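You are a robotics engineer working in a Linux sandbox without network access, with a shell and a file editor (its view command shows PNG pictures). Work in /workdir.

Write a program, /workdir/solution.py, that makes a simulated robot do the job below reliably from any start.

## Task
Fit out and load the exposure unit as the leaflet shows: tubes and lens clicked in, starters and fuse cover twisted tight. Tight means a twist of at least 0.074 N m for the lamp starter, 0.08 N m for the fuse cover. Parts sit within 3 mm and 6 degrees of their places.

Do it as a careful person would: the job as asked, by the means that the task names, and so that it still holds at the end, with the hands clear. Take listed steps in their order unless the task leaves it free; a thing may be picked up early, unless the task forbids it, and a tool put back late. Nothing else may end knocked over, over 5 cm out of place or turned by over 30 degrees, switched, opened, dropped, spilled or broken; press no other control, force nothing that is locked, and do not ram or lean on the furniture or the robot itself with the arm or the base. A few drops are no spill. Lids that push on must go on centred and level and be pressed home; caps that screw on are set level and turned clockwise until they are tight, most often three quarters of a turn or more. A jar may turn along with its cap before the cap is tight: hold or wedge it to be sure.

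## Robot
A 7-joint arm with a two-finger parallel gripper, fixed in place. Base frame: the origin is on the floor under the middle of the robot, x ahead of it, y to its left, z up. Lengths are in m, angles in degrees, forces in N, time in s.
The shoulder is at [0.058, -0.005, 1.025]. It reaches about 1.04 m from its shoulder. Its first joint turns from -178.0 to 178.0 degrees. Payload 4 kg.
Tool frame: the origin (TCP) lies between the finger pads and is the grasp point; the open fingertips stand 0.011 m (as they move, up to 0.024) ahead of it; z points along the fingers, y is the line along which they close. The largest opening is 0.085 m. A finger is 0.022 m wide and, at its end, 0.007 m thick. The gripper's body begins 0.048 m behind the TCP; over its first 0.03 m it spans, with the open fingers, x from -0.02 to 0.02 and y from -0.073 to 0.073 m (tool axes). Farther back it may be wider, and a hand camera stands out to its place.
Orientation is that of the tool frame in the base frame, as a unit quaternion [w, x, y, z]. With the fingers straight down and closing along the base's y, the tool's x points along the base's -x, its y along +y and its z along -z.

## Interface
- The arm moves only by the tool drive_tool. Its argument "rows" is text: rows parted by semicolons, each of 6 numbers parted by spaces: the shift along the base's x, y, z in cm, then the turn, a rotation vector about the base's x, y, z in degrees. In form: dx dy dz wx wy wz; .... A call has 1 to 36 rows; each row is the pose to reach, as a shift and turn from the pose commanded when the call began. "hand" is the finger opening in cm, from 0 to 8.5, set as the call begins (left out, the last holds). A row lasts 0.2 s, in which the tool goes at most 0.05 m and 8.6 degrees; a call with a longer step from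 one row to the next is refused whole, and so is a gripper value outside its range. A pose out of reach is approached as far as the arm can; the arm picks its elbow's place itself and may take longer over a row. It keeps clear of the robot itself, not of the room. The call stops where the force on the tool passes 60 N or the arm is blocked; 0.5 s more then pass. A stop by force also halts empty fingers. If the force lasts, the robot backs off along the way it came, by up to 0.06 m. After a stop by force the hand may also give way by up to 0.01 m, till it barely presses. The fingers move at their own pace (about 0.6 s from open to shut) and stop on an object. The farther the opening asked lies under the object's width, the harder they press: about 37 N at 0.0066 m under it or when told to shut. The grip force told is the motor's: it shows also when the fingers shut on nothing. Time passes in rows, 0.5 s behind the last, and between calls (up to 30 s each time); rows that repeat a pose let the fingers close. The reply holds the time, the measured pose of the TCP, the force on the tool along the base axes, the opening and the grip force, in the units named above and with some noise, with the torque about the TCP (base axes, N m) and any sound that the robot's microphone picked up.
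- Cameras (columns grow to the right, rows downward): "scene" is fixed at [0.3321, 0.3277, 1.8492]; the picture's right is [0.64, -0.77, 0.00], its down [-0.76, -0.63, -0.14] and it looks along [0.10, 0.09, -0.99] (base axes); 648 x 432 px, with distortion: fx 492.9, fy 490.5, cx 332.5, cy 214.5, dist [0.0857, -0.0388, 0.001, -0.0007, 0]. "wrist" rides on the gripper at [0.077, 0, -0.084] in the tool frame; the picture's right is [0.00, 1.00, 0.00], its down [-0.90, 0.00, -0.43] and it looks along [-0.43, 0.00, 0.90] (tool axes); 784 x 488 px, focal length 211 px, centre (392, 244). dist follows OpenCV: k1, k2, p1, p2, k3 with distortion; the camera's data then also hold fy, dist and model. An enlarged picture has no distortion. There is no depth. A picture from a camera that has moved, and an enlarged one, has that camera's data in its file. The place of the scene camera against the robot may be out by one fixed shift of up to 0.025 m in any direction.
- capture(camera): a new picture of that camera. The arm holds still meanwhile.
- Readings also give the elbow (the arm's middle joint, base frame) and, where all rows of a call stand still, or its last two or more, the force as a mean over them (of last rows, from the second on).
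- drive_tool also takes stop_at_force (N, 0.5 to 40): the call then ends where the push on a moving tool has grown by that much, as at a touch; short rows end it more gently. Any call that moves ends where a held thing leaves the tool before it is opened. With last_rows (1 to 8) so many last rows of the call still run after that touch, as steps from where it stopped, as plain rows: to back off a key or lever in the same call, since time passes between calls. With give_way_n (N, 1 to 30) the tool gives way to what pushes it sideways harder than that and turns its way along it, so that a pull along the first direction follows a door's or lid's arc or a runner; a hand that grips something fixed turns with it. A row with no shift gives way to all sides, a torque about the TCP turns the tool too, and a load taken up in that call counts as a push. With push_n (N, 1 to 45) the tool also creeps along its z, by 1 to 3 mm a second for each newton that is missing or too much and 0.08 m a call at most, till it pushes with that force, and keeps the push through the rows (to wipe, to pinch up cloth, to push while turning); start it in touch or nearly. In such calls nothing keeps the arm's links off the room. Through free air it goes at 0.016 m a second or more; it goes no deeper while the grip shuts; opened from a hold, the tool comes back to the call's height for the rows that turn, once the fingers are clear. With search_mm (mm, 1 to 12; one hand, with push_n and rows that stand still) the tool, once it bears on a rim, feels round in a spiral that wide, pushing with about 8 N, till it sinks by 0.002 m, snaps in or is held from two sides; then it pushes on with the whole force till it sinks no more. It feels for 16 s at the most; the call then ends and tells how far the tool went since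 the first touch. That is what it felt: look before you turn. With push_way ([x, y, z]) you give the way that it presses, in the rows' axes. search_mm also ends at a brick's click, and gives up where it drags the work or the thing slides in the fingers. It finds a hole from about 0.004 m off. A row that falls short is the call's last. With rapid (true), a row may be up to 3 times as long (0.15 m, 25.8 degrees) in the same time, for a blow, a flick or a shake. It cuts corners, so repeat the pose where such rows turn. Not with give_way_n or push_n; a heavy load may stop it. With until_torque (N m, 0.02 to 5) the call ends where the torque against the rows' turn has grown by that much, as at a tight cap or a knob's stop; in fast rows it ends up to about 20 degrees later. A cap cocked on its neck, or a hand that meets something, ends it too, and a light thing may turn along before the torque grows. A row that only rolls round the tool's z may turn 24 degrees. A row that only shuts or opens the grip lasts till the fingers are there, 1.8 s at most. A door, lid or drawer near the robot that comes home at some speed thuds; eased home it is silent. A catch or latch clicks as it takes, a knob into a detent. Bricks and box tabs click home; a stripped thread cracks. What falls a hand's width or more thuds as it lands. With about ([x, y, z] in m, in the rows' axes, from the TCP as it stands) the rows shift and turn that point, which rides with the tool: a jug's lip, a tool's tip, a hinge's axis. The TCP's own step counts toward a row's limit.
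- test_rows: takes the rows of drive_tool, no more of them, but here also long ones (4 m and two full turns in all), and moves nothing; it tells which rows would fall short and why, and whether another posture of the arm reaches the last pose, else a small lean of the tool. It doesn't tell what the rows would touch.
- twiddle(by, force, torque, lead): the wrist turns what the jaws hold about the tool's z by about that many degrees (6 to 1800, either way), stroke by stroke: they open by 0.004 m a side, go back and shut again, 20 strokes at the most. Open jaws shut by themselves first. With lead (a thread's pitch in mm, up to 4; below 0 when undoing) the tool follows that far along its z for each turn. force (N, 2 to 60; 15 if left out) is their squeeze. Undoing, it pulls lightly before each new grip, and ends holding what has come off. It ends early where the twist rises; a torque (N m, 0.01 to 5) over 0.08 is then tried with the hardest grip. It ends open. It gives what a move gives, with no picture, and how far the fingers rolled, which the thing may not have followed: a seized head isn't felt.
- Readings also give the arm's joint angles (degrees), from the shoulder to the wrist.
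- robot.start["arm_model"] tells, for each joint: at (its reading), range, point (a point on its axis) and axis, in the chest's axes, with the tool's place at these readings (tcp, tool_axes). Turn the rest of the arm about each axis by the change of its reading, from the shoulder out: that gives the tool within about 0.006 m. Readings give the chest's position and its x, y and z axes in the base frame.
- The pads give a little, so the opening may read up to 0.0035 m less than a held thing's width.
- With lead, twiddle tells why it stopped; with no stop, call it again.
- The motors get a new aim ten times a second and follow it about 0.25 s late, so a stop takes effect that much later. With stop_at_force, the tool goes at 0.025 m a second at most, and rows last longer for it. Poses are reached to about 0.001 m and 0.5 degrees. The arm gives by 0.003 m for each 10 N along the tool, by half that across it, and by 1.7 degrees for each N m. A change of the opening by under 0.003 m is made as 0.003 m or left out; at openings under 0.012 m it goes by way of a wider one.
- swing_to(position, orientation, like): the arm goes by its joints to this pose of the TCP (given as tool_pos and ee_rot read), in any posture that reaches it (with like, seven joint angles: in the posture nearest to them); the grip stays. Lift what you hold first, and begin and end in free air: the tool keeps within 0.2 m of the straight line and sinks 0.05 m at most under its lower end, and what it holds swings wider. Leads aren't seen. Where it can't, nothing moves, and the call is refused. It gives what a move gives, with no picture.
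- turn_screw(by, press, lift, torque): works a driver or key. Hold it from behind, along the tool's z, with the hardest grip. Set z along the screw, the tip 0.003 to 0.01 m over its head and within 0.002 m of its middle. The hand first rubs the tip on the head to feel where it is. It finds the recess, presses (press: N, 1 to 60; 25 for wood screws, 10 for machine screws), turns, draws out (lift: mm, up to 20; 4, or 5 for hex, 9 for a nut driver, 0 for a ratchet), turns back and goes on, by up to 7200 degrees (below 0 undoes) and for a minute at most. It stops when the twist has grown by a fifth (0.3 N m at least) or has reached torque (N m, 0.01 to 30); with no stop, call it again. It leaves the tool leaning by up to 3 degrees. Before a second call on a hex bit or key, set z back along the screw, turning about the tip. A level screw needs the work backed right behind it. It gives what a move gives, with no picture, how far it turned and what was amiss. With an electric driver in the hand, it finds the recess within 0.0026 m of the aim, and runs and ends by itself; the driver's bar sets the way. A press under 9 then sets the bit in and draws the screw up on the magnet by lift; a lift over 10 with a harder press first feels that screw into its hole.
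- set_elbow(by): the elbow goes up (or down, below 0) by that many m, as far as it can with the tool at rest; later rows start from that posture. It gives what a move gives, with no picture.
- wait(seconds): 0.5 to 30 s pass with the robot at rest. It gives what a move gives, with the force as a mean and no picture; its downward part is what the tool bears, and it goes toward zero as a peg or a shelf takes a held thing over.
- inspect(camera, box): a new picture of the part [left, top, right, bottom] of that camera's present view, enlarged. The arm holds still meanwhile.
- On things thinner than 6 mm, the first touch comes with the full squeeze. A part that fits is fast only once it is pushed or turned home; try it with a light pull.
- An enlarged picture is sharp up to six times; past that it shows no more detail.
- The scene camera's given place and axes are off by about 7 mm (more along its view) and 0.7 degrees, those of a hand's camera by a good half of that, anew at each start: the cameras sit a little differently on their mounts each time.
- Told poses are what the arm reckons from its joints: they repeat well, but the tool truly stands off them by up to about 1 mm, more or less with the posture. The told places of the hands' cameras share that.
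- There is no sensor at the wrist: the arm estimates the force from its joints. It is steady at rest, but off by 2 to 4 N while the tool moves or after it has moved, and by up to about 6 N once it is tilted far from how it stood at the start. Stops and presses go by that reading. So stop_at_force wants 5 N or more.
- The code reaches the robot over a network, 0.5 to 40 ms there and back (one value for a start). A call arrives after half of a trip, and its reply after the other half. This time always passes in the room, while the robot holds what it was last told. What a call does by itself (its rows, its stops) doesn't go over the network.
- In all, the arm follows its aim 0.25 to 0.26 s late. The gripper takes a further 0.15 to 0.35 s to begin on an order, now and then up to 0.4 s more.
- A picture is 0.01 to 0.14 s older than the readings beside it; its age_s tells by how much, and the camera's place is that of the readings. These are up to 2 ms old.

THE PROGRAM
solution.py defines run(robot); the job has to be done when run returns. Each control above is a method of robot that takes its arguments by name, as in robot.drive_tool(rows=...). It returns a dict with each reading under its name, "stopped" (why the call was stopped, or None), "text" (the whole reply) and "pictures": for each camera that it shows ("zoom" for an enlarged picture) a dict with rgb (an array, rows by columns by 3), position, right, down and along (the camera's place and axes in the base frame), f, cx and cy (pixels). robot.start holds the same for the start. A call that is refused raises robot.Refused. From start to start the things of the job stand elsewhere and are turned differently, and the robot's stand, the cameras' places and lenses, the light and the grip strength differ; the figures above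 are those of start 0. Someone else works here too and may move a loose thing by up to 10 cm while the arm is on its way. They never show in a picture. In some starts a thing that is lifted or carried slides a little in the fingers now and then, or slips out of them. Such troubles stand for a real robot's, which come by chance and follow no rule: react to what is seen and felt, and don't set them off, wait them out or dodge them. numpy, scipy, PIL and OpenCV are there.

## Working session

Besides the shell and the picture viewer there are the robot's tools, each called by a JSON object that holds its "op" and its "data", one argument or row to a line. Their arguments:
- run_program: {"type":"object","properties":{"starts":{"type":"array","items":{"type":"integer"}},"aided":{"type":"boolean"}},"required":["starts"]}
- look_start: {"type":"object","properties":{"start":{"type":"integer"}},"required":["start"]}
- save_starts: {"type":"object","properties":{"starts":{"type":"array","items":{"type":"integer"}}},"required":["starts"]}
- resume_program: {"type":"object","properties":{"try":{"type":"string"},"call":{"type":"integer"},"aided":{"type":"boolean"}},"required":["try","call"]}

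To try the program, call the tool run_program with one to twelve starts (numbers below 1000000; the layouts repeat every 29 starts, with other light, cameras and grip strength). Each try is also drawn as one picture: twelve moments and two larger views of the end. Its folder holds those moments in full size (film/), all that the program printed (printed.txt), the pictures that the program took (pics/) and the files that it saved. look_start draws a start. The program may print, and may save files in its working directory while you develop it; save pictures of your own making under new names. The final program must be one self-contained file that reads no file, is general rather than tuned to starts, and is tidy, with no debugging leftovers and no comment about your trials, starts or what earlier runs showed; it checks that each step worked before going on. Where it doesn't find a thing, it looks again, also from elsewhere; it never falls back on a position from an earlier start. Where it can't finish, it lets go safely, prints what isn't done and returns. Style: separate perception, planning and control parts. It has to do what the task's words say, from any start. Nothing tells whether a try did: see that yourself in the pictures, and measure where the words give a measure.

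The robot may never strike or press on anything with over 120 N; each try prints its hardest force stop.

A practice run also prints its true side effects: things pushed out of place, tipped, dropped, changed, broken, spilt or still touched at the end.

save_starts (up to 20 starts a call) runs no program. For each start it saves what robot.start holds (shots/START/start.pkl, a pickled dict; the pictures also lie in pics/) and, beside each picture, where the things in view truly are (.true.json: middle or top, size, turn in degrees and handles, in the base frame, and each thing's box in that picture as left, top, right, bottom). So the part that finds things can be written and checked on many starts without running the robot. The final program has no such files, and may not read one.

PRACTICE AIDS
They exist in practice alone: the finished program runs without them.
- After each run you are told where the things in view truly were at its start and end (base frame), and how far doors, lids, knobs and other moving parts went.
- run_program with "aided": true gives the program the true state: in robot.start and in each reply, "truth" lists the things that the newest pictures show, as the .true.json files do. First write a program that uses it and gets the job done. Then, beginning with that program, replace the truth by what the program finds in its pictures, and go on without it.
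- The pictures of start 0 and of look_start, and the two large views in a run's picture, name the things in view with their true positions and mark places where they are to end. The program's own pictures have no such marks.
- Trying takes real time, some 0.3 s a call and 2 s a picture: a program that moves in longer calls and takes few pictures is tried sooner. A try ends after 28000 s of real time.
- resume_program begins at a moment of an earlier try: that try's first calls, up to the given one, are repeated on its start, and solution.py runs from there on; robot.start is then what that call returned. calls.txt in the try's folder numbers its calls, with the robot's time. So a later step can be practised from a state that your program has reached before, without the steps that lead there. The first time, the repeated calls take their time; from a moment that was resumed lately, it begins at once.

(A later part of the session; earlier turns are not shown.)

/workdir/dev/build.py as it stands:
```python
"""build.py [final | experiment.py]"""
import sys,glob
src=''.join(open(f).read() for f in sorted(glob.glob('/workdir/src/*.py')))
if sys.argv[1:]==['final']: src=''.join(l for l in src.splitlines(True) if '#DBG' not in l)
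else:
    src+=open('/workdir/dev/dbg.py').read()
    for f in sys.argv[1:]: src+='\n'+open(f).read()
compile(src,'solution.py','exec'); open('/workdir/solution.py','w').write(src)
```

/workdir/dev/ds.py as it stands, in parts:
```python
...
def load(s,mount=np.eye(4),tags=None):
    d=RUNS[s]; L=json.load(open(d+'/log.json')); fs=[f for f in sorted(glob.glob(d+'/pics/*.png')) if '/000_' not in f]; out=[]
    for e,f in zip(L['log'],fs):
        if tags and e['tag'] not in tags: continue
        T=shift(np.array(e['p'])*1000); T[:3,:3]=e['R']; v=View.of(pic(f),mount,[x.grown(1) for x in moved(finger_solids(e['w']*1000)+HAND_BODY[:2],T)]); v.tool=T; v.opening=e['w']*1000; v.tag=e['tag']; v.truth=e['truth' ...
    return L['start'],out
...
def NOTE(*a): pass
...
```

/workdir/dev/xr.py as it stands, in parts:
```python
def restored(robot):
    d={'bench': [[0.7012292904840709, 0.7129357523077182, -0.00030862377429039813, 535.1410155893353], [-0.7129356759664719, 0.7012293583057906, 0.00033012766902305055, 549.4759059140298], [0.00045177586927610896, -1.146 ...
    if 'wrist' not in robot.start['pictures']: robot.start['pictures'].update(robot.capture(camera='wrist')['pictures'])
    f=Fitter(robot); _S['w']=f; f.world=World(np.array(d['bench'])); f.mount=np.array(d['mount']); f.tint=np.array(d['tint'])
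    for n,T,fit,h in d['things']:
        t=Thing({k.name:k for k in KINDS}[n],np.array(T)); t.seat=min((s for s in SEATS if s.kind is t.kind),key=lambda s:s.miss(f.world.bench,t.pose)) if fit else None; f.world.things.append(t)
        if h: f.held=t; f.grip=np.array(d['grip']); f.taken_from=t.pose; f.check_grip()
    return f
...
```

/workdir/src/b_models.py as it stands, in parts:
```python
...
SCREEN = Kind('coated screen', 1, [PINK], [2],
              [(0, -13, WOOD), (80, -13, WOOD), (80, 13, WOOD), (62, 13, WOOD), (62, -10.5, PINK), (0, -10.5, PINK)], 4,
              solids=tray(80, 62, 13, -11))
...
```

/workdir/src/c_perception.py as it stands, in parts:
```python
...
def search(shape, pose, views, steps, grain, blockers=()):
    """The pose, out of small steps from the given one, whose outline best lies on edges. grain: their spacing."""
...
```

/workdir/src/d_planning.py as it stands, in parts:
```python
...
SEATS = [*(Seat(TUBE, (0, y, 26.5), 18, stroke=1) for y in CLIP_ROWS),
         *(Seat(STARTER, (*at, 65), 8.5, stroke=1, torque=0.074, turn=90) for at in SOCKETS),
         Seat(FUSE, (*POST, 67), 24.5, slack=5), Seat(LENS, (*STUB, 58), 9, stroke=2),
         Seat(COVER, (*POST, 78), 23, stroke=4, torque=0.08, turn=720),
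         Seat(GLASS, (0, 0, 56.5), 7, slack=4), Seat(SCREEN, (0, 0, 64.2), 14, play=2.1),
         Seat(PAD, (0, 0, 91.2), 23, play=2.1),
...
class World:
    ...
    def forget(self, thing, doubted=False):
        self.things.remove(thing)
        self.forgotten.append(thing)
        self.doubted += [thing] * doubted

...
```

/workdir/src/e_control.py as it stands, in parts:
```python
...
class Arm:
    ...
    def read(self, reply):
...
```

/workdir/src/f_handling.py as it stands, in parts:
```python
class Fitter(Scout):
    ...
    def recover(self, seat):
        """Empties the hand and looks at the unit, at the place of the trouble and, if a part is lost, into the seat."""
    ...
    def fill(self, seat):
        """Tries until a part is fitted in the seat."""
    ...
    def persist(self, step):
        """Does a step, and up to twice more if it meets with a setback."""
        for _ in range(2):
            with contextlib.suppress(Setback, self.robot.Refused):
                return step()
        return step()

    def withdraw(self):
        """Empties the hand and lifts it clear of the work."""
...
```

View /workdir/tmp/m.png

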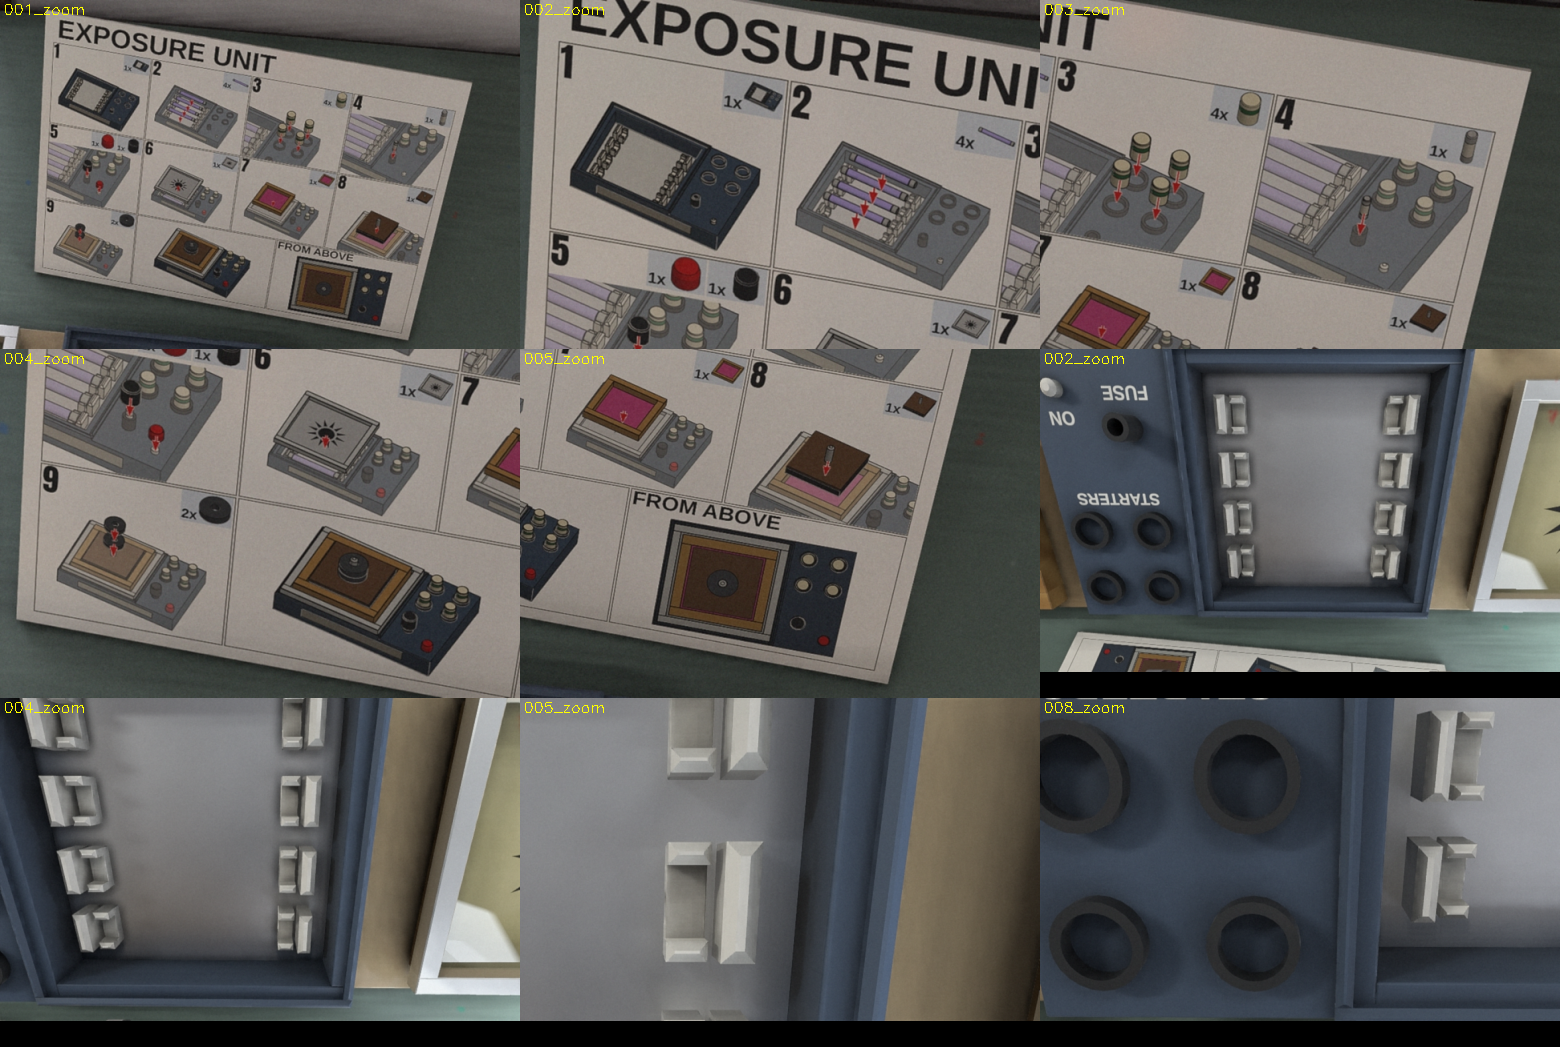

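```bash
cd /workdir; cat dev/mkres.py; echo ----; cat tmp/b1.py; echo ----; N=1 W=170 dev/L '031_start137' 560 680 | head -60
```

```text
"""mkres.py run call body.py -> dev/xr.py : restores the state of the last picture before the call"""
import sys,pickle,numpy as np
S=pickle.load(open('/workdir/runs/%s/shots.pkl'%sys.argv[1],'rb')); c=int(sys.argv[2])
e=[e for e in S if e['call']<=c][-1]
L=lambda a:None if a is None else np.array(a).tolist()
d=dict(bench=L(e['bench']),mount=L(e['mount']),tint=L(e['tint']),grip=L(e['grip']),things=[(n,L(T),bool(f),bool(h)) for n,T,f,h in e['things']])
open('/workdir/dev/xr.py','w').write('''
def restored(robot):
    d=%r
    if 'wrist' not in robot.start['pictures']: robot.start['pictures'].update(robot.capture(camera='wrist')['pictures'])
    f=Fitter(robot); _S['w']=f; f.world=World(np.array(d['bench'])); f.mount=np.array(d['mount']); f.tint=np.array(d['tint'])
    for n,T,fit,h in d['things']:
        t=Thing({k.name:k for k in KINDS}[n],np.array(T)); t.seat=min((s for s in SEATS if s.kind is t.kind),key=lambda s:s.miss(f.world.bench,t.pose)) if fit else None; f.world.things.append(t)
        if h: f.held=t; f.grip=np.array(d['grip']); f.taken_from=t.pose; f.check_grip()
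    return f
'''%d+open(sys.argv[3]).read())
----
def experiment(robot):
    f=restored(robot)
    def probe(seat,tag):
        w=f.world; gone=[t for t in w.things if t.seat is seat]; w.things=[t for t in w.things if t not in gone]; keep=list(w.things)
        NOTE('PROBE',tag,seat.kind.name); f.look_into(seat); w.things=keep+gone
    for k in (3,7,9,10): probe(SEATS[k],'full')
    for seat in f.world.empty_seats():
        probe(seat,'empty'); f.check_stack(); f.fill(seat); probe(seat,'full')
    f.check_stack(); f.withdraw()
----
#561 * examined <pad [-2.8 -0.9 91.4] ax 0.0/0.1 s0.78 > <pad [-2.5 -0.5 91.1] ax 0.2/0.2 s0.91 > 0.92
#561 * move pressure pad cost 0.0 tilt 0->0 goal [-0. 0. 91.] seat grip [0. 0. 28.5] q7 -95->-95
#563 * stand-off [-0.14 -0.22 0.36 -0.04 0.1 0.01] 0.85
#568 * in hand [-0. 0.05 -0.01 -0. -0. -0.07] 0.66 <pad [-0.2 -0. 152.7] ax 0.0/0.3 s1.00 >
#568 * seat [0. 0. 0.]
#570 * in hand [-0.11 -0.02 0.01 0. -0.01 -0.09] 0.57 <pad [-0.9 0.5 127.3] ax 0.1/0.0 s1.00 >
#570 * seat [0. 0. 0.]
#573 * felt 0.21 [0.21 0.89 0.19 -0.02 -0.02 0.03]
#576 * confirm <pad [0.3 0.2 91.6] ax 0.1/-0.1 s0.71 > 0.18
#580 * unit checked [0.03 -0.04 0.01] 0.69 1
#580 * stack <top [-0.9 -0.4 56.4] ax 0.1/0.0 s0.95 > 0.36
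#580 * stack <screen [-3.4 -0.4 64.1] ax 0.4/-0.2 s0.94 > 1.63
#580 * stack <pad [-0.8 0. 91.6] ax 0.1/-0.1 s0.81 > 0.40
#580 * SEAT coated screen 12
#586 * examined <pad [-0.8 0. 91.6] ax 0.1/-0.1 s0.91 > <pad [-0.9 0.2 91.7] ax 0.3/-0.1 s0.88 > 0.91
#586 * move pressure pad cost 0.0 tilt 0->0 goal [368. -56. 37.] stage grip [0. 0. 28.5] q7 -96->-61
#588 * stand-off [-0.1 -0.3 0.03 0.19 0.27 -0.02] 0.80
#593 * in hand [0.1 0.12 1.24 -0.11 -3.81 -3.23] 0.57 <pad [367.7 -56.5 74.3] ax 4.0/3.1 s1.00 >
#593 * seat [0. 0. 0.]
#595 * in hand [1.18 -0.12 -3.12 0.03 -3.82 0.77] 0.59 <pad [368.6 -56.3 53.7] ax 3.7/-0.8 s1.00 >
#595 * seat [0. 0. 0.]
#597 * in hand [-0.01 -0. -0.01 0. -0. -0.24] 0.67 <pad [367.5 -56. 75.7] ax 0.2/-0.1 s1.00 >
#597 * seat [0. 0. 0.]
#599 * in hand [-0.05 0.01 -0.01 0. -0.01 0.] 0.68 <pad [367.5 -56.7 50.5] ax 0.3/-0.1 s1.00 >
#599 * seat [0. 0. 0.]
#609 * examined <screen [-3.4 -0.4 64.1] ax 0.4/-0.2 s0.84 > <screen [-3.5 -0.4 63.8] ax 0.1/-0.1 s0.89 > 0.92
#609 * move coated screen cost 3.1 tilt 0->0 goal [0. -0. 64.] seat grip [0. 71. 26.9] q7 -12->-12
#611 * stand-off [-0.33 -0.08 -0.11 0.06 -0. -0.03] 0.82
#615 * SETBACK the part has slipped out of the fingers
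#619 * unit checked [-0.18 0.4 0.04] 0.74 1
#627 * survey 
#627 <pad [368.5 -56.1 42.6] ax 0.2/-0.3 s0.88 >
#627 <weight [-297.6 -141.9 8.] ax [-0. -0. 1.] s0.96 >
#627 <weight [-407.6 -111.8 4.8] ax [-0.38 -0. 0.93] s0.92 >
#633 * looked into <screen [4.1 1.1 68.3] ax 1.2/0.9 s0.37 > 0.47 False
#641 * survey 
#641 <pad [368.5 -56.1 42.6] ax 0.2/-0.3 s0.88 >
#641 <weight [-297.6 -141.9 8.] ax [-0. -0. 1.] s0.96 >
#641 <weight [-407.6 -111.8 4.8] ax [-0.38 -0. 0.93] s0.92 >
#665 * survey 
#665 <pad [365.8 -56. 37.] ax 0.0/1.2 s0.74 >
#665 <weight [-297.5 -141.9 8.] ax [-0. -0. 1.] s0.95 >
#665 <weight [-408. -111.9 4.6] ax [-0.37 -0. 0.93] s0.91 >
```

```bash
cd /workdir; N=1 W=170 dev/L '031_start141' 470 530 | head -50; W=150 dev/L '031_start141' 488 512
```

```text
#470 * in hand [0.47 0.1 0.31 -0.01 -0.13 2.91] 0.87 <lens [185.1 -76.1 105.7] ax [0.01 0.04 1.] s1.00 >
#470 * unit [0.99 5.01 0.05] 0.67
#470 * seat [1.09 5.03 -0.01]
#472 * in hand [0.03 -0.17 0.02 -0. 0.1 1.37] 0.95 <lens [185.2 -75.6 81.4] ax [0. 0.02 1.] s1.00 >
#472 * seat [0.42 7.14 0.02]
#475 * felt 11.28 [-0.08 -0.83 11.26 0.08 -0.19 -0.05]
#477 * searched 3.16
#486 * confirm <lens [184.1 -77.8 58.8] ax [-0. 0. 1.] s0.95 > 1.04
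#494 * examined <lens [188.3 -79.1 58.7] ax [0.01 -0.01 1.] s0.90 > <lens [188.1 -79.6 59.2] ax [-0. 0. 1.] s0.96 > <lens [188.1 -79.6 59.2] ax [0. 0. 1.] s0.96 > 0.99
#500 * examined <lens [188.1 -79.6 59.2] ax [0. 0. 1.] s0.96 > <lens [188.2 -79.7 58.8] ax [-0.02 -0.01 1.] s0.83 > <lens [188.2 -79.7 58.8] ax [-0.02 -0.01 1.] s0.84 > 1
#500 * move pilot lens cost 1.8 tilt 1->0 goal [185. -75. 58.] seat grip [0. 0. 17.8] q7 53->42
#502 * stand-off [0.35 0.34 -0.06 -0. 0.41 -0.05] 0.97
#508 * in hand [-1.8 -0.06 4.77 0.04 -27.12 0.14] 0.71 <lens [186.8 -77. 101.4] ax [-0.22 0.4 0.89] s1.00 >
#508 * unit [-28.5 -23.28 -3.21] 0.31
#508 * seat [-39.04 -27.28 0.]
#515 * posture reset [29.8 9.8 -1. 85.2 0.1 84.7 0.2]
#516 * SETBACK the part has slipped out of the fingers
#522 * unit checked [10.6 -3.07 -7.16] 0.53 1
#530 * survey 
#530 <top [-259.7 -7.6 16.1] ax 0.0/10.4 s0.81 >
#530 <screen [317.4 116.2 13.1] ax 0.1/10.4 s0.91 >
#530 <weight [-348.2 -232.5 8.] ax [-0. -0. 1.] s0.95 >
#530 <weight [-145.8 -221.4 5.6] ax [0.07 -0.38 0.92] s0.94 >
#530 <cover [-375.9 -77.1 15.] ax [-0. -0. 1.] s0.89 >
#530 <pad [528.1 -34.1 35.2] ax 5.2/-13.6 s0.49 >
#530 <lens [180.9 -77.3 66.7] ax [0.54 -0.72 0.43] s0.70 >
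#488 t845 [179.5 -197.8 129.3] F [2.6 1.4 1.2] T [-0.26, 0.27, -0.18] w85.1 g0 [36 22 -4 122 44 24 -46]
#489 pic 150
#490 t848 [211.4 -139.8 176.] F [0.8 -0.1 -1.4] T [0.01, 0.18, 0.09] w85.1 g0 [1 52 -36 62 6 88 2]
#491 t850 [211.5 -139.8 175.8] F [0.3 1.6 -1.9] T [-0.08, 0.16, 0.21] w85.1 g0 [17 47 1 63 -18 90 19] out of reach, approached as far as the arm can: 
#492 pic 151
#493 t853 [135.3 -119.5 170.] F [0.8 0.1 -0.3] T [-0.16, 0.04, 0.07] w85.1 g0 [52 46 14 65 8 85 -12]
#494 pic 152
* examined <lens [188.3 -79.1 58.7] ax [0.01 -0.01 1.] s0.90 > <lens [188.1 -79.6 59.2] ax [-0. 0. 1.] s0.96 > <lens [188.1 -79.6 59.2] ax [0. 0. 1.] 
#495 t856 [179.9 -198.2 129.5] F [-0.4 1. 0.8] T [-0.23, -0.18, -0.22] w85.1 g0 [43 22 5 122 37 22 -40]
#496 pic 153
#497 t859 [211.2 -139.8 174.9] F [1.3 0.8 -1.3] T [-0.07, 0.24, 0.08] w85.1 g0 [4 51 -28 62 0 88 6]
#498 pic 154
#499 t861 [135.5 -119.8 170.2] F [1.9 -0.1 1.2] T [0.06, 0.14, -0.02] w85.1 g0 [39 47 -13 65 24 89 -24]
#500 pic 155
* examined <lens [188.1 -79.6 59.2] ax [0. 0. 1.] s0.96 > <lens [188.2 -79.7 58.8] ax [-0.02 -0.01 1.] s0.83 > <lens [188.2 -79.7 58.8] ax [-0.02 -0.0
* move pilot lens cost 1.8 tilt 1->0 goal [185. -75. 58.] seat grip [0. 0. 17.8] q7 53->42
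#501 t866 [187.2 -79.7 121.] F [0.5 1.5 -0.7] T [-0.29, -0.1, 0.09] w45.2 g0 [15 47 -34 76 28 64 35]
#502 pic 156
* stand-off [0.35 0.34 -0.06 -0. 0.41 -0.05] 0.97
#503 t867 [187.7 -79. 113.7] F [0.4 1.4 -0.5] T [-0.26, -0.08, -0.05] w45.2 g0 [14 48 -34 75 28 64 35]
#504 t870 [188.2 -79.1 76.3] F [0. 0.6 0.2] T [-0.11, -0.06, 0.1] w45.2 g0 [15 51 -32 78 29 60 34]
#505 t871 [188.1 -79.2 76.4] F [-0.9 0.6 1.] T [-0.13, -0.07, 0.05] w20.9 g38 [15 51 -32 78 29 60 34]
#506 t873 [181.3 -76.1 117.4] F [0.8 5.7 -18.9] T [0.08, 0.3, 0.02] w20.9 g38 [16 48 -31 73 24 66 26]
#507 t874 [186. -75.3 123.8] F [0.1 2.3 -18.] T [0.33, 0.04, 0.1] w20.9 g38 [16 48 -31 73 24 66 26]
#508 pic 157
* in hand [-1.8 -0.06 4.77 0.04 -27.12 0.14] 0.71 <lens [186.8 -77. 101.4] ax [-0.22 0.4 0.89] s1.00 >
* unit [-28.5 -23.28 -3.21] 0.31
* seat [-39.04 -27.28 0.]
#509 t877 [193.9 -82.1 128.9] F [1. 4.5 -19.1] T [-0.1, 0.25, -0.08] w20.9 g38 [-16 46 -52 99 15 39 56]
#510 t878 [195.1 -80.1 130.] F [1.8 -2.3 -16.6] T [-0.37, 0.31, -0.04] w20.9 g38 [-17 46 -52 100 16 37 56]
#511 t878 [194.6 -81.1 127.4] F [2.7 -6.4 -15.] T [-0.31, 0.4, -0.03] w20.9 g37 [-16 46 -52 99 16 38 56]
#512 t880 [187. -78.2 152.3] F [1.4 4. -19.3] T [-0.28, 0.16, 0.03] w20.0 g38 [-17 44 -55 98 16 41 55]
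```

```bash
cd /workdir; W=150 dev/L '031_start137' 610 618; cat > tmp/b1.py <<'E'
def experiment(robot):
    f=restored(robot)
    w=f.world
    w.forget(next(t for t in w.things if t.kind is SCREEN))
    f.recover(SEATS[12])
    for _ in range(10):
        seat=f.persist(f.next_seat)
        if seat is None: break
        NOTE('SEAT',seat.kind.name); f.fill(seat)
    f.withdraw()
E
python dev/mkres.py 031_start137 615 tmp/b1.py && python dev/build.py dev/xr.py; sed -n '612,618p' runs/031_start137/calls.txt | cut -c1-140
```

```text
#610 t1054 [-75. -1.3 136.] F [-0.7 -1.1 0.3] T [0.02, -0.13, -0.12] w42.0 g0 [10 50 -7 58 6 72 -16]
#611 pic 184
* stand-off [-0.33 -0.08 -0.11 0.06 -0. -0.03] 0.82
#612 t1055 [-75. -1.8 127.2] F [0.1 0.9 -0.9] T [-0.26, -0.11, -0.16] w42.0 g0 [10 51 -7 59 6 71 -16]
#613 t1058 [-75. -1. 90.4] F [-0.2 -0.8 0.2] T [0.23, 0.1, 0.14] w42.0 g0 [10 53 -7 61 6 66 -16]
#614 t1060 [-74.6 -1. 90.5] F [0.4 -2.6 -0.4] T [0.24, 0.05, 0.13] w18.0 g40 [10 53 -7 61 6 66 -16]
#615 t1061 [-71.3 -1.1 143.9] F [0.5 -1.5 -1.5] T [0.22, 0.02, -0.02] w0.0 g31 [10 50 -7 58 5 73 -16] stopped in row 7: the held thing left the tool; 
* SETBACK the part has slipped out of the fingers
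#616 t1064 [20.9 -143.8 211.2] F [0.3 0.3 -2.3] T [0.04, 0.05, -0.3] w85.2 g0 [-5 19 -14 102 8 48 11]
#617 pic 185
#618 t1067 [145.7 -103.4 200.6] F [-2.4 0.7 -3.1] T [-0.14, -0.51, -0.35] w85.2 g0 [-43 25 -30 104 -10 34 71]
612 1055.2 s drive_tool
613 1058.3 s drive_tool
614 1059.6 s drive_tool
615 1061.3 s drive_tool
616 1064.4 s drive_tool
617 1064.5 s inspect
618 1067.0 s drive_tool
```

{"op": "resume_program", "data": {
  "try": "031_start137",
  "call": 615
}}

```text
start 137: the program ran to its end; ended at 1320 s after 156 calls; force stops 0; side effects: none; picture: runs/033_start137/film.png
truly, at the start (base frame, m): ring weight middle [0.526, 0.359, 0.76], turned -25.0 degrees; ring weight middle [0.556, 0.469, 0.757], turned 9.0 degrees; cartridge fuse middle [0.47, 0.207, 0.771], turned 55.0 degrees; glass top middle [0.679, 0.315, 0.768], turned -90.0 degrees; coated screen middle [0.696, -0.275, 0.765], turned -90.0 degrees; pressure pad middle [0.499, -0.38, 0.789], turned 0.0 degrees; lamp tube middle [0.527, 0.095, 0.764], turned -90.0 degrees; lamp tube middle [0.527, -0.075, 0.764], turned -90.0 degrees; lamp tube middle [0.48, 0.095, 0.764], turned -90.0 degrees; lamp tube middle [0.48, -0.075, 0.764], turned -90.0 degrees; lamp starter middle [0.631, -0.387, 0.763], turned 10.0 degrees; lamp starter middle [0.546, -0.248, 0.769], turned -90.0 degrees; lamp starter middle [0.619, -0.169, 0.763], turned -4.0 degrees; lamp starter middle [0.478, -0.261, 0.763], turned 3.0 degrees; fuse cover middle [0.643, 0.448, 0.767], turned -20.0 degrees; pilot lens middle [0.676, 0.191, 0.762], turned 101.0 degrees
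truly, at the end (base frame, m): ring weight middle [0.667, 0.062, 0.858], turned 0.0 degrees; ring weight middle [0.667, 0.061, 0.842], turned -121.0 degrees; glass top middle [0.667, 0.062, 0.808], turned -90.0 degrees; coated screen middle [0.668, 0.061, 0.816], turned -90.0 degrees; pressure pad middle [0.667, 0.061, 0.843], turned 0.0 degrees; lamp starter middle [0.692, -0.12, 0.817], turned 78.0 degrees; lamp starter middle [0.742, -0.12, 0.817], turned -47.0 degrees; lamp starter middle [0.741, -0.07, 0.817], turned 113.0 degrees; lamp starter middle [0.691, -0.07, 0.817], turned -90.0 degrees; fuse cover middle [0.616, -0.075, 0.83], turned -60.0 degrees; lamp case middle [0.666, 0.01, 0.788], turned -90.0 degrees; lamp board middle [0.621, 0.01, 0.753], turned -90.0 degrees; exposure leaflet middle [0.92, -0.051, 0.873], turned -93.0 degrees
fitted 16 calls 156 pics 54 cpu 16 | #82 the part has slipped out of the fingers
```

```bash
cd /workdir; N=1 W=170 dev/L '033_start137' 0 200 | grep -v "seat \[" | head -70; cat > tmp/b1.py <<'E'
def experiment(robot):
    f=restored(robot)
    f.fill(SEATS[9])
    for _ in range(10):
        seat=f.persist(f.next_seat)
        if seat is None: break
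        NOTE('SEAT',seat.kind.name); f.fill(seat)
    f.withdraw()
E
python dev/mkres.py 031_start141 500 tmp/b1.py && python dev/build.py dev/xr.py
```

```text
#4 * unit checked [-0.08 0.53 0.06] 0.74 1
#12 * survey 
#12 <pad [368.1 -56. 42.6] ax 0.2/-0.2 s1.00 >
#12 <weight [-297.9 -142.3 8.] ax [-0. -0. 1.] s1.00 >
#12 <weight [-408. -112.3 4.8] ax [-0.38 -0. 0.93] s1.00 >
#12 <screen [-10.4 1.5 71.1] ax 5.0/-0.4 s0.87 >
#16 * unit checked [-0.16 0.3 0.07] 0.72 1
#16 * stack <top [-1.2 -0.6 56.4] ax 0.0/0.2 s0.98 > 0.47
#16 * SEAT coated screen
#22 * examined <screen [-10.4 1.5 71.1] ax 5.0/-0.4 s0.87 > <screen [-10.4 1.6 71.1] ax 5.1/-0.3 s0.87 > <screen [-10.4 1.6 71.1] ax 5.1/-0.3 s0.87 > 0.89
#22 * move coated screen cost 2.0 tilt 5->0 goal [0. -0. 64.] seat grip [0. 71. 26.9] q7 -8->-12
#24 * stand-off [-0.22 -0.43 0.44 -0.58 0.01 0.02] 0.79
#30 * in hand [0.21 0. 0.48 0.39 -0.15 -0.13] 0.78 <screen [0. 0. 116.8] ax 0.5/0.1 s1.00 >
#32 * in hand [0.01 -0.11 0.05 0.06 -0.03 -0.] 0.75 <screen [0.4 0.2 91.9] ax 0.3/0.1 s1.00 >
#35 * felt -0.48 [0.28 -0.21 -0.49 0.06 -0.07 0.08]
#38 * confirm <screen [-0.3 0.3 64.2] ax 0.2/-0.1 s0.84 > 0.20
#42 * unit checked [-0.11 0.55 0.05] 0.75 1
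#42 * stack <top [-1.1 -0.6 56.4] ax 0.0/0.1 s0.94 > 0.43
#42 * stack <screen [-0.3 0.5 64.2] ax 0.2/-0.0 s0.90 > 0.29
#42 * SEAT pressure pad
#48 * examined <pad [368.1 -56. 42.6] ax 0.2/-0.2 s1.00 > <pad [365.5 -56. 37.] ax 0.0/1.2 s0.78 > <pad [365.5 -56. 37.] ax 0.0/1.2 s0.82 > 0.86
#48 * move pressure pad cost 0.0 tilt 0->0 goal [0. 0. 91.] seat grip [0. 0. 28.5] q7 -60->-95
#50 * stand-off [0.07 -0.18 0.1 0.19 -0.09 0.03] 0.74
#56 * in hand [-0.15 0.06 -0.05 -0. -0.01 -0.25] 0.70 <pad [-0.1 -0. 153.5] ax 0.2/0.1 s1.00 >
#58 * in hand [-0.04 0.05 -0.02 -0. 0. 0.06] 0.67 <pad [-0.4 0. 128.3] ax 0.2/0.1 s1.00 >
#61 * felt 0.48 [0.29 0.27 0.48 0.13 -0.02 0.05]
#64 * confirm <pad [0.2 -0. 91.5] ax 0.3/0.0 s0.73 > 0.16
#68 * unit checked [0.1 0.22 0.] 0.67 1
#68 * stack <top [-0.8 -0.3 56.5] ax 0.0/0.1 s0.98 > 0.31
#68 * stack <screen [-0.3 0.4 64.2] ax 0.2/-0.0 s0.88 > 0.25
#68 * stack <pad [-0.4 0. 91.5] ax 0.3/-0.0 s0.86 > 0.19
#68 * SEAT ring weight
#74 * examined <weight [-297.9 -142.3 8.] ax [-0. -0. 1.] s1.00 > <weight [-297.3 -142.3 8.] ax [-0. -0. 1.] s0.94 > <weight [-297.3 -142.3 8.] ax [-0. -0. 1.] s0.94 > 0.
#74 * move ring weight cost 0.7 tilt 0->0 goal [0. -0. 90.] seat grip [0. 0. 16.7] q7 82->-95
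#76 * stand-off [0.55 -0.11 -0.12 0.13 -0.02 0.07] 0.97
#81 * SETBACK the part has slipped out of the fingers
#88 * unit checked [0.02 0.25 0.03] 0.72 1
#98 * survey 
#98 <weight [-408. -112.3 4.8] ax [-0.38 -0. 0.93] s1.00 >
#98 <weight [-146.3 -74.3 13.2] ax [0.23 -0.05 0.97] s0.94 >
#104 * examined <weight [-408. -112.3 4.8] ax [-0.38 -0. 0.93] s1.00 > <weight [-407.8 -112.3 4.8] ax [-0.37 -0.01 0.93] s0.93 > <weight [-407.8 -112.3 4.8] ax [-0.37 -0.
#104 * move ring weight cost 1.1 tilt 10->15 goal [0. -0. 90.] seat grip [4.3 0. 19.] q7 9->-97
#106 * stand-off [0.01 -0.18 -0.03 0.1 0.01 -0.27] 0.90
#112 * in hand [-1.02 0.25 -0.78 -0.02 -0.04 -1.3] 0.89 <weight [-1.1 -0.1 175.8] ax [0. 0.01 1.] s1.00 >
#114 * in hand [0.05 -0.13 0.04 -0.01 0.13 -0.62] 0.87 <weight [0. 0.3 149.8] ax [0. 0.01 1.] s1.00 >
#118 * felt 1.10 [-0.32 0.08 1.11 0.31 -0.05 0.]
#121 * confirm <weight [-0.5 0. 90.2] ax [0. 0. 1.] s0.91 > 0.15
#126 * unit checked [0.14 -0.06 0.01] 0.70 1
#126 * stack <top [-0.9 -0.2 56.5] ax 0.0/-0.0 s0.97 > 0.31
#126 * stack <screen [-0.2 0.5 64.2] ax 0.2/-0.1 s0.88 > 0.26
#126 * stack <pad [-0.6 0.2 91.5] ax 0.3/-0.0 s0.86 > 0.30
#126 * stack <weight [-0.5 0.5 90.2] ax [0. 0. 1.] s0.83 > 0.20
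#126 * SEAT ring weight
#132 * examined <weight [-146.3 -74.3 13.2] ax [0.23 -0.05 0.97] s0.94 > <weight [-146. -74.6 13.3] ax [0.22 -0.04 0.98] s0.88 > <weight [-146. -74.6 13.3] ax [0.22 -0.04
#132 * move ring weight cost 1.6 tilt 17->24 goal [0. -0. 106.] seat grip [6.4 0. 19.4] q7 71->-96
#134 * stand-off [0.33 -0.21 0.08 0.09 -0.06 -0.13] 0.83
#141 * in hand [-0.18 -0.19 -0.13 0. -0.28 -0.18] 0.95 <weight [-0.5 -0.2 175.9] ax [-0.01 -0. 1.] s1.00 >
#143 * in hand [0.01 0.34 0.01 0. -0.05 -0.13] 0.98 <weight [0.1 -0.2 151.] ax [-0. -0. 1.] s1.00 >
#146 * felt 0.78 [-0.08 0.6 0.78 -0.11 -0.18 0.06]
#149 * confirm <weight [-1.3 0.5 106.5] ax [0.01 -0. 1.] s0.76 > 0.39
#154 * unit checked [0.02 -0.08 0.03] 0.71 1
#154 * stack <top [-0.7 -0.3 56.5] ax 0.0/0.0 s0.98 > 0.26
#154 * stack <screen [0. 0.4 64.2] ax 0.2/-0.1 s0.90 > 0.19
#154 * stack <pad [-0.2 0.2 91.5] ax 0.3/0.0 s0.88 > 0.16
#154 * stack <weight [-0.2 0.5 90.2] ax [0. 0. 1.] s0.52 > 0.16
#154 * stack <weight [-0.4 0.2 106.5] ax [0.01 -0. 1.] s0.69 > 0.14
```

{"op": "resume_program", "data": {
  "try": "031_start141",
  "call": 500
}}

```text
start 141: the program ran to its end; ended at 1275 s after 239 calls; force stops 0; side effects: none; picture: runs/034_start141/film.png
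truly, at the start (base frame, m): ring weight middle [0.181, 0.453, 0.757], turned -72.0 degrees; ring weight middle [0.057, 0.613, 0.76], turned -42.0 degrees; cartridge fuse middle [0.221, 0.494, 0.771], turned -150.0 degrees; glass top middle [0.293, 0.668, 0.768], turned -45.0 degrees; coated screen middle [0.722, 0.262, 0.765], turned -45.0 degrees; pressure pad middle [0.716, 0.005, 0.787], turned -68.0 degrees; lamp tube middle [0.33, 0.413, 0.764], turned 135.0 degrees; lamp tube middle [0.461, 0.284, 0.764], turned -45.0 degrees; lamp tube middle [0.307, 0.371, 0.764], turned -45.0 degrees; lamp tube middle [0.428, 0.251, 0.764], turned -45.0 degrees; lamp starter middle [0.783, 0.137, 0.763], turned 144.0 degrees; lamp starter middle [0.59, 0.1, 0.763], turned -96.0 degrees; lamp starter middle [0.554, 0.233, 0.763], turned 131.0 degrees; lamp starter middle [0.511, 0.148, 0.763], turned -143.0 degrees; fuse cover middle [0.17, 0.724, 0.767], turned 46.0 degrees; pilot lens middle [0.062, 0.708, 0.75], turned 168.0 degrees
truly, at the end (base frame, m): ring weight middle [0.463, 0.479, 0.858], turned 150.0 degrees; ring weight middle [0.464, 0.479, 0.842], turned 139.0 degrees; glass top middle [0.463, 0.48, 0.808], turned -45.0 degrees; coated screen middle [0.464, 0.48, 0.816], turned 45.0 degrees; pressure pad middle [0.463, 0.479, 0.843], turned -45.0 degrees; lamp starter middle [0.608, 0.368, 0.817], turned -176.0 degrees; lamp starter middle [0.644, 0.403, 0.817], turned -57.0 degrees; lamp starter middle [0.609, 0.439, 0.817], turned -43.0 degrees; lamp starter middle [0.573, 0.404, 0.817], turned 126.0 degrees; fuse cover middle [0.524, 0.347, 0.83], turned 2.0 degrees; pilot lens middle [0.54, 0.295, 0.81], turned -31.0 degrees; lamp case middle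 [0.499, 0.443, 0.788], turned -45.0 degrees; lamp board middle [0.467, 0.411, 0.753], turned -45.0 degrees; exposure leaflet middle [0.661, 0.641, 0.873], turned -40.0 degrees
fitted 16 calls 239 pics 74 cpu 17 | #18 the pilot lens is stuck; #121 the part has slipped out of the fingers
```

```bash
cd /workdir; W=150 dev/L '034_start141' 6 52 | cut -c1-150; echo; for r in runs/032_start*; do python - "$r" <<'E'
import sys,re
L=open(sys.argv[1]+'/log.txt').read().split('\n')
# largest change of force on the light pull
out=[]
for i,l in enumerate(L):
    if 'stand-off' in l:
        calls=[x for x in L[i+1:i+9] if x.strip().startswith('#') and ' F ' in x]
        F=[[float(v) for v in re.search(r'F \[(.*?)\]',c).group(1).split()] for c in calls]
        g=[k for k,c in enumerate(calls) if not re.search(r' g0 ',c)]
        if len(g)>1: out.append((round(F[g[1]][2]-F[g[0]][2]), 'S' if 'force on the tool' in calls[g[1]] else ''))
print(sys.argv[1][-8:],' '.join('%d%s'%o for o in out))
E
done
```

```text
#6 t872 [135.3 -120.6 170.9] F [2.4 0.5 1.7] T [0.01, 0.21, -0.19] w85.1 g0 [44 46 -3 65 19 87 -20]
#7 pic 2
* examined <lens [188.1 -79.6 59.2] ax [0. 0. 1.] s1.00 > <lens [188.2 -79.9 59.1] ax [0. -0.02 1.] s0.93 > <lens [188.2 -79.8 59.2] ax [-0. -0.01 1.]
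* move pilot lens cost 1.6 tilt 0->0 goal [185. -75. 58.] seat grip [0. 0. 17.8] q7 47->42
#8 t876 [187.9 -80.2 121.7] F [1. -0.3 -1.4] T [-0.02, 0.09, -0.08] w45.2 g0 [20 45 -22 76 18 62 35]
#9 pic 3
* stand-off [0.55 0.11 -0.07 -0.05 0.21 0.04] 0.99
#10 t877 [188.2 -79.2 114.4] F [0.4 0.4 -0.8] T [-0.06, -0.03, -0.09] w45.2 g0 [20 46 -22 76 18 62 35]
#11 t880 [188.7 -79.7 76.5] F [1.6 1.2 0.5] T [-0.16, 0.05, 0.0] w45.2 g0 [20 48 -21 78 19 57 34]
#12 t881 [188.4 -79.7 77.] F [0.6 1.1 1.3] T [-0.13, 0.05, 0.04] w20.9 g38 [20 48 -21 78 19 57 34]
#13 t883 [188.4 -79.7 77.] F [1. 1.1 0.7] T [-0.15, 0.06, 0.04] w20.9 g38 [20 48 -21 78 19 57 34] stopped in row 5: FORCE; the commanded pose now lies
#14 t884 [188.4 -79.7 77.] F [0.7 -1.2 0.7] T [0.01, 0.2, 0.14] w20.9 g38 [20 48 -21 78 19 57 34] stopped in row 5: FORCE; the commanded pose now lies
#15 t885 [188.6 -79.7 77.] F [-0.8 -2.6 0.9] T [0.01, 0.15, 0.13] w20.9 g38 [20 48 -21 78 19 57 34]
#16 t886 [188.8 -78.5 77.3] F [0.7 -0.2 0.9] T [-0.02, -0.09, 0.11] w30.1 g0 [20 49 -21 77 19 58 35]
#17 t888 [188.6 -79.3 121.8] F [0.6 1.1 0.2] T [-0.24, 0.01, -0.06] w30.1 g0 [20 45 -22 75 18 63 36]
* SETBACK the pilot lens is stuck
#18 t889 [188.5 -79.2 121.8] F [0.6 1.1 0.1] T [-0.25, 0.01, -0.06] w39.2 g0 [20 45 -22 75 18 63 36]
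#19 t890 [188.3 -79.3 167.6] F [0.5 1.1 -1.] T [-0.03, 0.02, -0.08] w39.2 g0 [20 42 -23 71 16 69 37]
#20 t894 [43.9 -132.6 222.] F [0.5 2.1 0.4] T [-0.41, 0.07, -0.11] w85.1 g0 [53 21 -8 100 31 50 -10]
#21 pic 4
#22 t896 [110.4 -129.9 205.9] F [2.3 1.2 0.7] T [-0.29, 0.25, 0.16] w85.1 g0 [1 28 -36 98 -6 46 40]
#23 t897 [110. -129.8 206.] F [0.6 0.4 0.3] T [-0.13, 0.03, 0.09] w85.1 g0 [7 26 -26 98 -13 46 46] out of reach, approached as far as the arm can: row
#24 pic 5
* unit checked [-1.21 -4.99 -0.07] 0.77 1
#25 t900 [114.9 -251.5 197.5] F [0.4 0. -1.5] T [-0.16, -0.08, -0.05] w85.1 g0 [12 13 -18 114 -9 48 21]
#26 pic 6
#27 t902 [227.4 -251.2 196.7] F [0.2 -0.4 0.6] T [-0.15, -0.01, -0.07] w85.1 g0 [0 19 -14 105 -9 54 37]
#28 pic 7
#29 t904 [226.9 -100.1 196.8] F [0.3 1.4 -0.8] T [-0.07, -0.03, 0.14] w85.1 g0 [13 35 -13 79 -4 62 24]
#30 pic 8
#31 t906 [114.8 -100.2 197.4] F [2.2 -0.5 -1.7] T [0.15, 0.23, 0.16] w85.1 g0 [24 30 -13 87 -4 57 12]
#32 pic 9
* survey 
 <top [-253.5 12.1 16.1] ax 0.0/0.1 s1.00 >
 <screen [336.3 30.9 13.] ax 0.1/0.1 s0.92 >
 <weight [-380.8 -193.3 8.] ax [-0. -0. 1.] s1.00 >
 <weight [-179.7 -218.6 5.6] ax [0.01 -0.39 0.92] s1.00 >
 <cover [-380.2 -35.5 15.] ax [-0. -0. 1.] s1.00 >
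 <pad [516.9 -155. 35.1] ax 5.2/-23.9 s1.00 >
* SEAT fuse cover
#33 t910 [-332.4 -145.8 126.6] F [1.8 1. -1.4] T [-0.05, 0.18, 0.21] w85.1 g0 [60 41 -26 91 -1 29 6]
#34 pic 10
#35 t913 [-300.5 -59.3 113.6] F [1.4 -0.6 -0.6] T [-0.02, 0.23, 0.02] w85.1 g0 [67 64 -18 36 4 84 6]
#36 pic 11
#37 t915 [-386.1 -117. 109.4] F [1.6 0. -0.2] T [-0.03, 0.15, -0.03] w85.1 g0 [90 60 -5 44 17 77 -15]
#38 pic 12
* examined <cover [-380.2 -35.5 15.] ax [-0. -0. 1.] s1.00 > <cover [-379.9 -35.2 15.8] ax [-0.01 -0.01 1.] s0.86 > <cover [-380. -35.3 15.8] ax [-0.0
* move fuse cover cost 0.7 tilt 15->15 goal [136. -50. 78.] seat grip [5.2 0. 20.] q7 53->56
#39 t919 [-363.5 -38.9 79.] F [1.4 0.2 -1.1] T [0.01, 0.06, -0.06] w51.1 g0 [66 62 -26 50 13 59 41]
#40 pic 13
* stand-off [-0.16 0.02 -0.34 0.31 0.29 -1.81] 0.97
#41 t920 [-365.4 -39.1 71.2] F [1.1 1.8 -0.9] T [-0.18, -0.06, 0.14] w51.1 g0 [66 63 -25 51 13 57 40]
#42 t923 [-375.7 -36.9 35.4] F [1.1 -0.9 -0.6] T [0.15, -0.04, 0.06] w51.1 g0 [68 66 -25 50 14 55 40]
#43 t925 [-375.6 -36.8 35.4] F [1.1 -0.9 -0.6] T [0.17, -0.04, 0.06] w26.8 g38 [68 66 -25 50 14 55 40]
#44 t927 [-375.6 -36.7 45.8] F [1.1 0.6 -0.6] T [-0.04, 0.14, 0.06] w26.8 g38 [68 65 -25 50 13 56 39]
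#45 t932 [138. -54.4 160.3] F [0.6 0.5 -0.8] T [0.09, -0.05, -0.1] w26.8 g38 [18 37 -20 86 2 47 40]
#46 pic 14
* in hand [-0.02 -0.36 -0.02 -0. 0.13 -0.19] 0.61 <cover [135.5 -50.6 140.4] ax [-0. -0. 1.] s1.00 >
* unit [0.22 0. 0.01] 0.80
* seat [0.25 -0.01 0.1]
#47 t934 [138. -54.7 134.9] F [1. 2.4 -0.7] T [-0.37, 0.09, -0.05] w26.8 g38 [19 39 -19 87 2 44 41]
#48 pic 15
* in hand [-0.04 0.31 -0.02 0.01 -0.33 0.79] 0.85 <cover [135.6 -50.7 115.] ax [-0. 0. 1.] s1.00 >
* seat [0.42 -0.51 -0.09]
#49 t936 [138.8 -54.2 124.4] F [1.2 0.9 -0.5] T [-0.11, 0.17, -0.03] w26.8 g38 [19 39 -19 88 2 41 41]
#50 t938 [139.1 -54.8 101.2] F [0. 1.1 -0.1] T [-0.03, -0.01, 0.05] w27.2 g38 [19 41 -19 90 3 38 41] stopped in row 10: FORCE; the commanded pose now 
#51 t939 [139.2 -54.7 101.1] F [1.4 0.7 0.2] T [-0.05, 0.08, 0.12] w27.2 g38 [19 41 -19 90 2 38 41] stopped in row 3: FORCE; the commanded pose now li
* felt 3.31 [-0.05 -0.52 3.31 0.17 0.04 -0.]
#52 t940 [138.2 -54.4 100.9] F [0.7 0.1 0.1] T [0.01, 0.09, 0.11] w35.6 g0 [19 41 -19 90 2 38 41]

start137 -4 -3 -5 -1 0 -1 -3 1 -1 -2 0 -2 -3 -2 -3 0 1 -5 -3 -3 -3 -3
start141 0 0 -2 -1 -1 0 -1 -1 0 0 -1 -2 0 -2 -1 -3 -2 -1 -2 -6 -4 -1 -3 -4
start200 -1 -1 0 -2 -1 0 1 0 -1 0 0 0 0 -1 -2 1 0 -4 -2 -1 -2 -3
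start201 0 0 -1 -3 -2 0 -1 -1 -2 -1 0 -1 -1 -1 0 -1 -5 0 -1 -2 -3
start202 -2 -1 -3 0 -2 1 1 0 -2 1 -2 -2 0 0 -1 -4 -4 -1 -3 -4
start203 1 -2 -2 4 0 -2 -1 -1 -2 -2 -1 -1 -1 -1 -2 -4 -3 -2 -2 0
start204 -1 -3 -1 -2 0 -2 0 -1 -1 0 0 -1 0 -2 -1 -1 -6 -1 -2 -3 -4
start205 -2 -2 0 -2 0 0 1 -1 0 -1 0 0 -1 0 -1 -1 -1 -3 -2 -3 -2 -3 -3 -2
start206 -6 -3 -1 -2 -2 -3 -4 -2 -3 -4 -3 -2 -2 -2 -5 -4 -4 -2 -2 -3 -6
start207 -1 0 -1 0 -1 -1 0 -1 1 -2 -1 -2 0 0 -2 0 -1 -4 -2 0 -5 -4
```

```bash
cd /workdir; python dev/build.py final; awk 'length>120' solution.py; wc -l solution.py; grep -nE "DBG|NOTE\(|DEBUG|LOG\(|SHOT\(|truth|open\(|pickle|_S\[" solution.py; grep -n "print(" solution.py; grep -nE "^\s*#" solution.py | grep -v "====" ; python -m pyflakes solution.py 2>&1 | head; python - <<'E'
import ast,re,pickle,numpy as np
src=open('solution.py').read(); t=ast.parse(src)
names=set()
for n in ast.walk(t):
    if isinstance(n,(ast.FunctionDef,ast.ClassDef)): names.add(n.name)
for n in t.body:
    if isinstance(n,ast.Assign):
        for x in ast.walk(n.targets[0]):
            if isinstance(x,ast.Name): names.add(x.id)
print('unused:',[n for n in sorted(names) if len(re.findall(r'\b'+n+r'\b',src))<2 and n not in('run','__init__')])
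print('triple blanks',len(re.findall(r'\n\n\n\n',src)),'trailing',len(re.findall(r' +\n',src)))
C=np.array([pickle.load(open(f'shots/{k}/start.pkl','rb'))['chest position'] for k in range(40)]); print(C.min(0),C.max(0))
E
cp solution.py tmp/final_v1.py
```

```text
2162 solution.py
2160:        print(f'Stopped: {trouble}. Not fitted:', ', '.join(seat.kind.name for seat in empty) or 'nothing')
15:# Geometry
271:# Models. The bench frame has its origin in the middle of the lamp well, level with the board's top;
272:# x runs toward the control panel and y toward the leaflet.
277:# Each paint's log red/green, log blue/green and log brightness in white light, then their spreads.
451:# Perception
988:# Planning
1517:# Control
python3.13: No module named pyflakes
unused: []
triple blanks 0 trailing 0
[-3.0000e-04 -2.0000e-04  1.0245e+00] [2.000e-04 2.000e-04 1.025e+00]
```

```bash
cd /workdir; cmp solution.py tmp/final_v1.py && echo same; ls runs | tail -3
```

```text
same
032_start207
033_start137
034_start141
```

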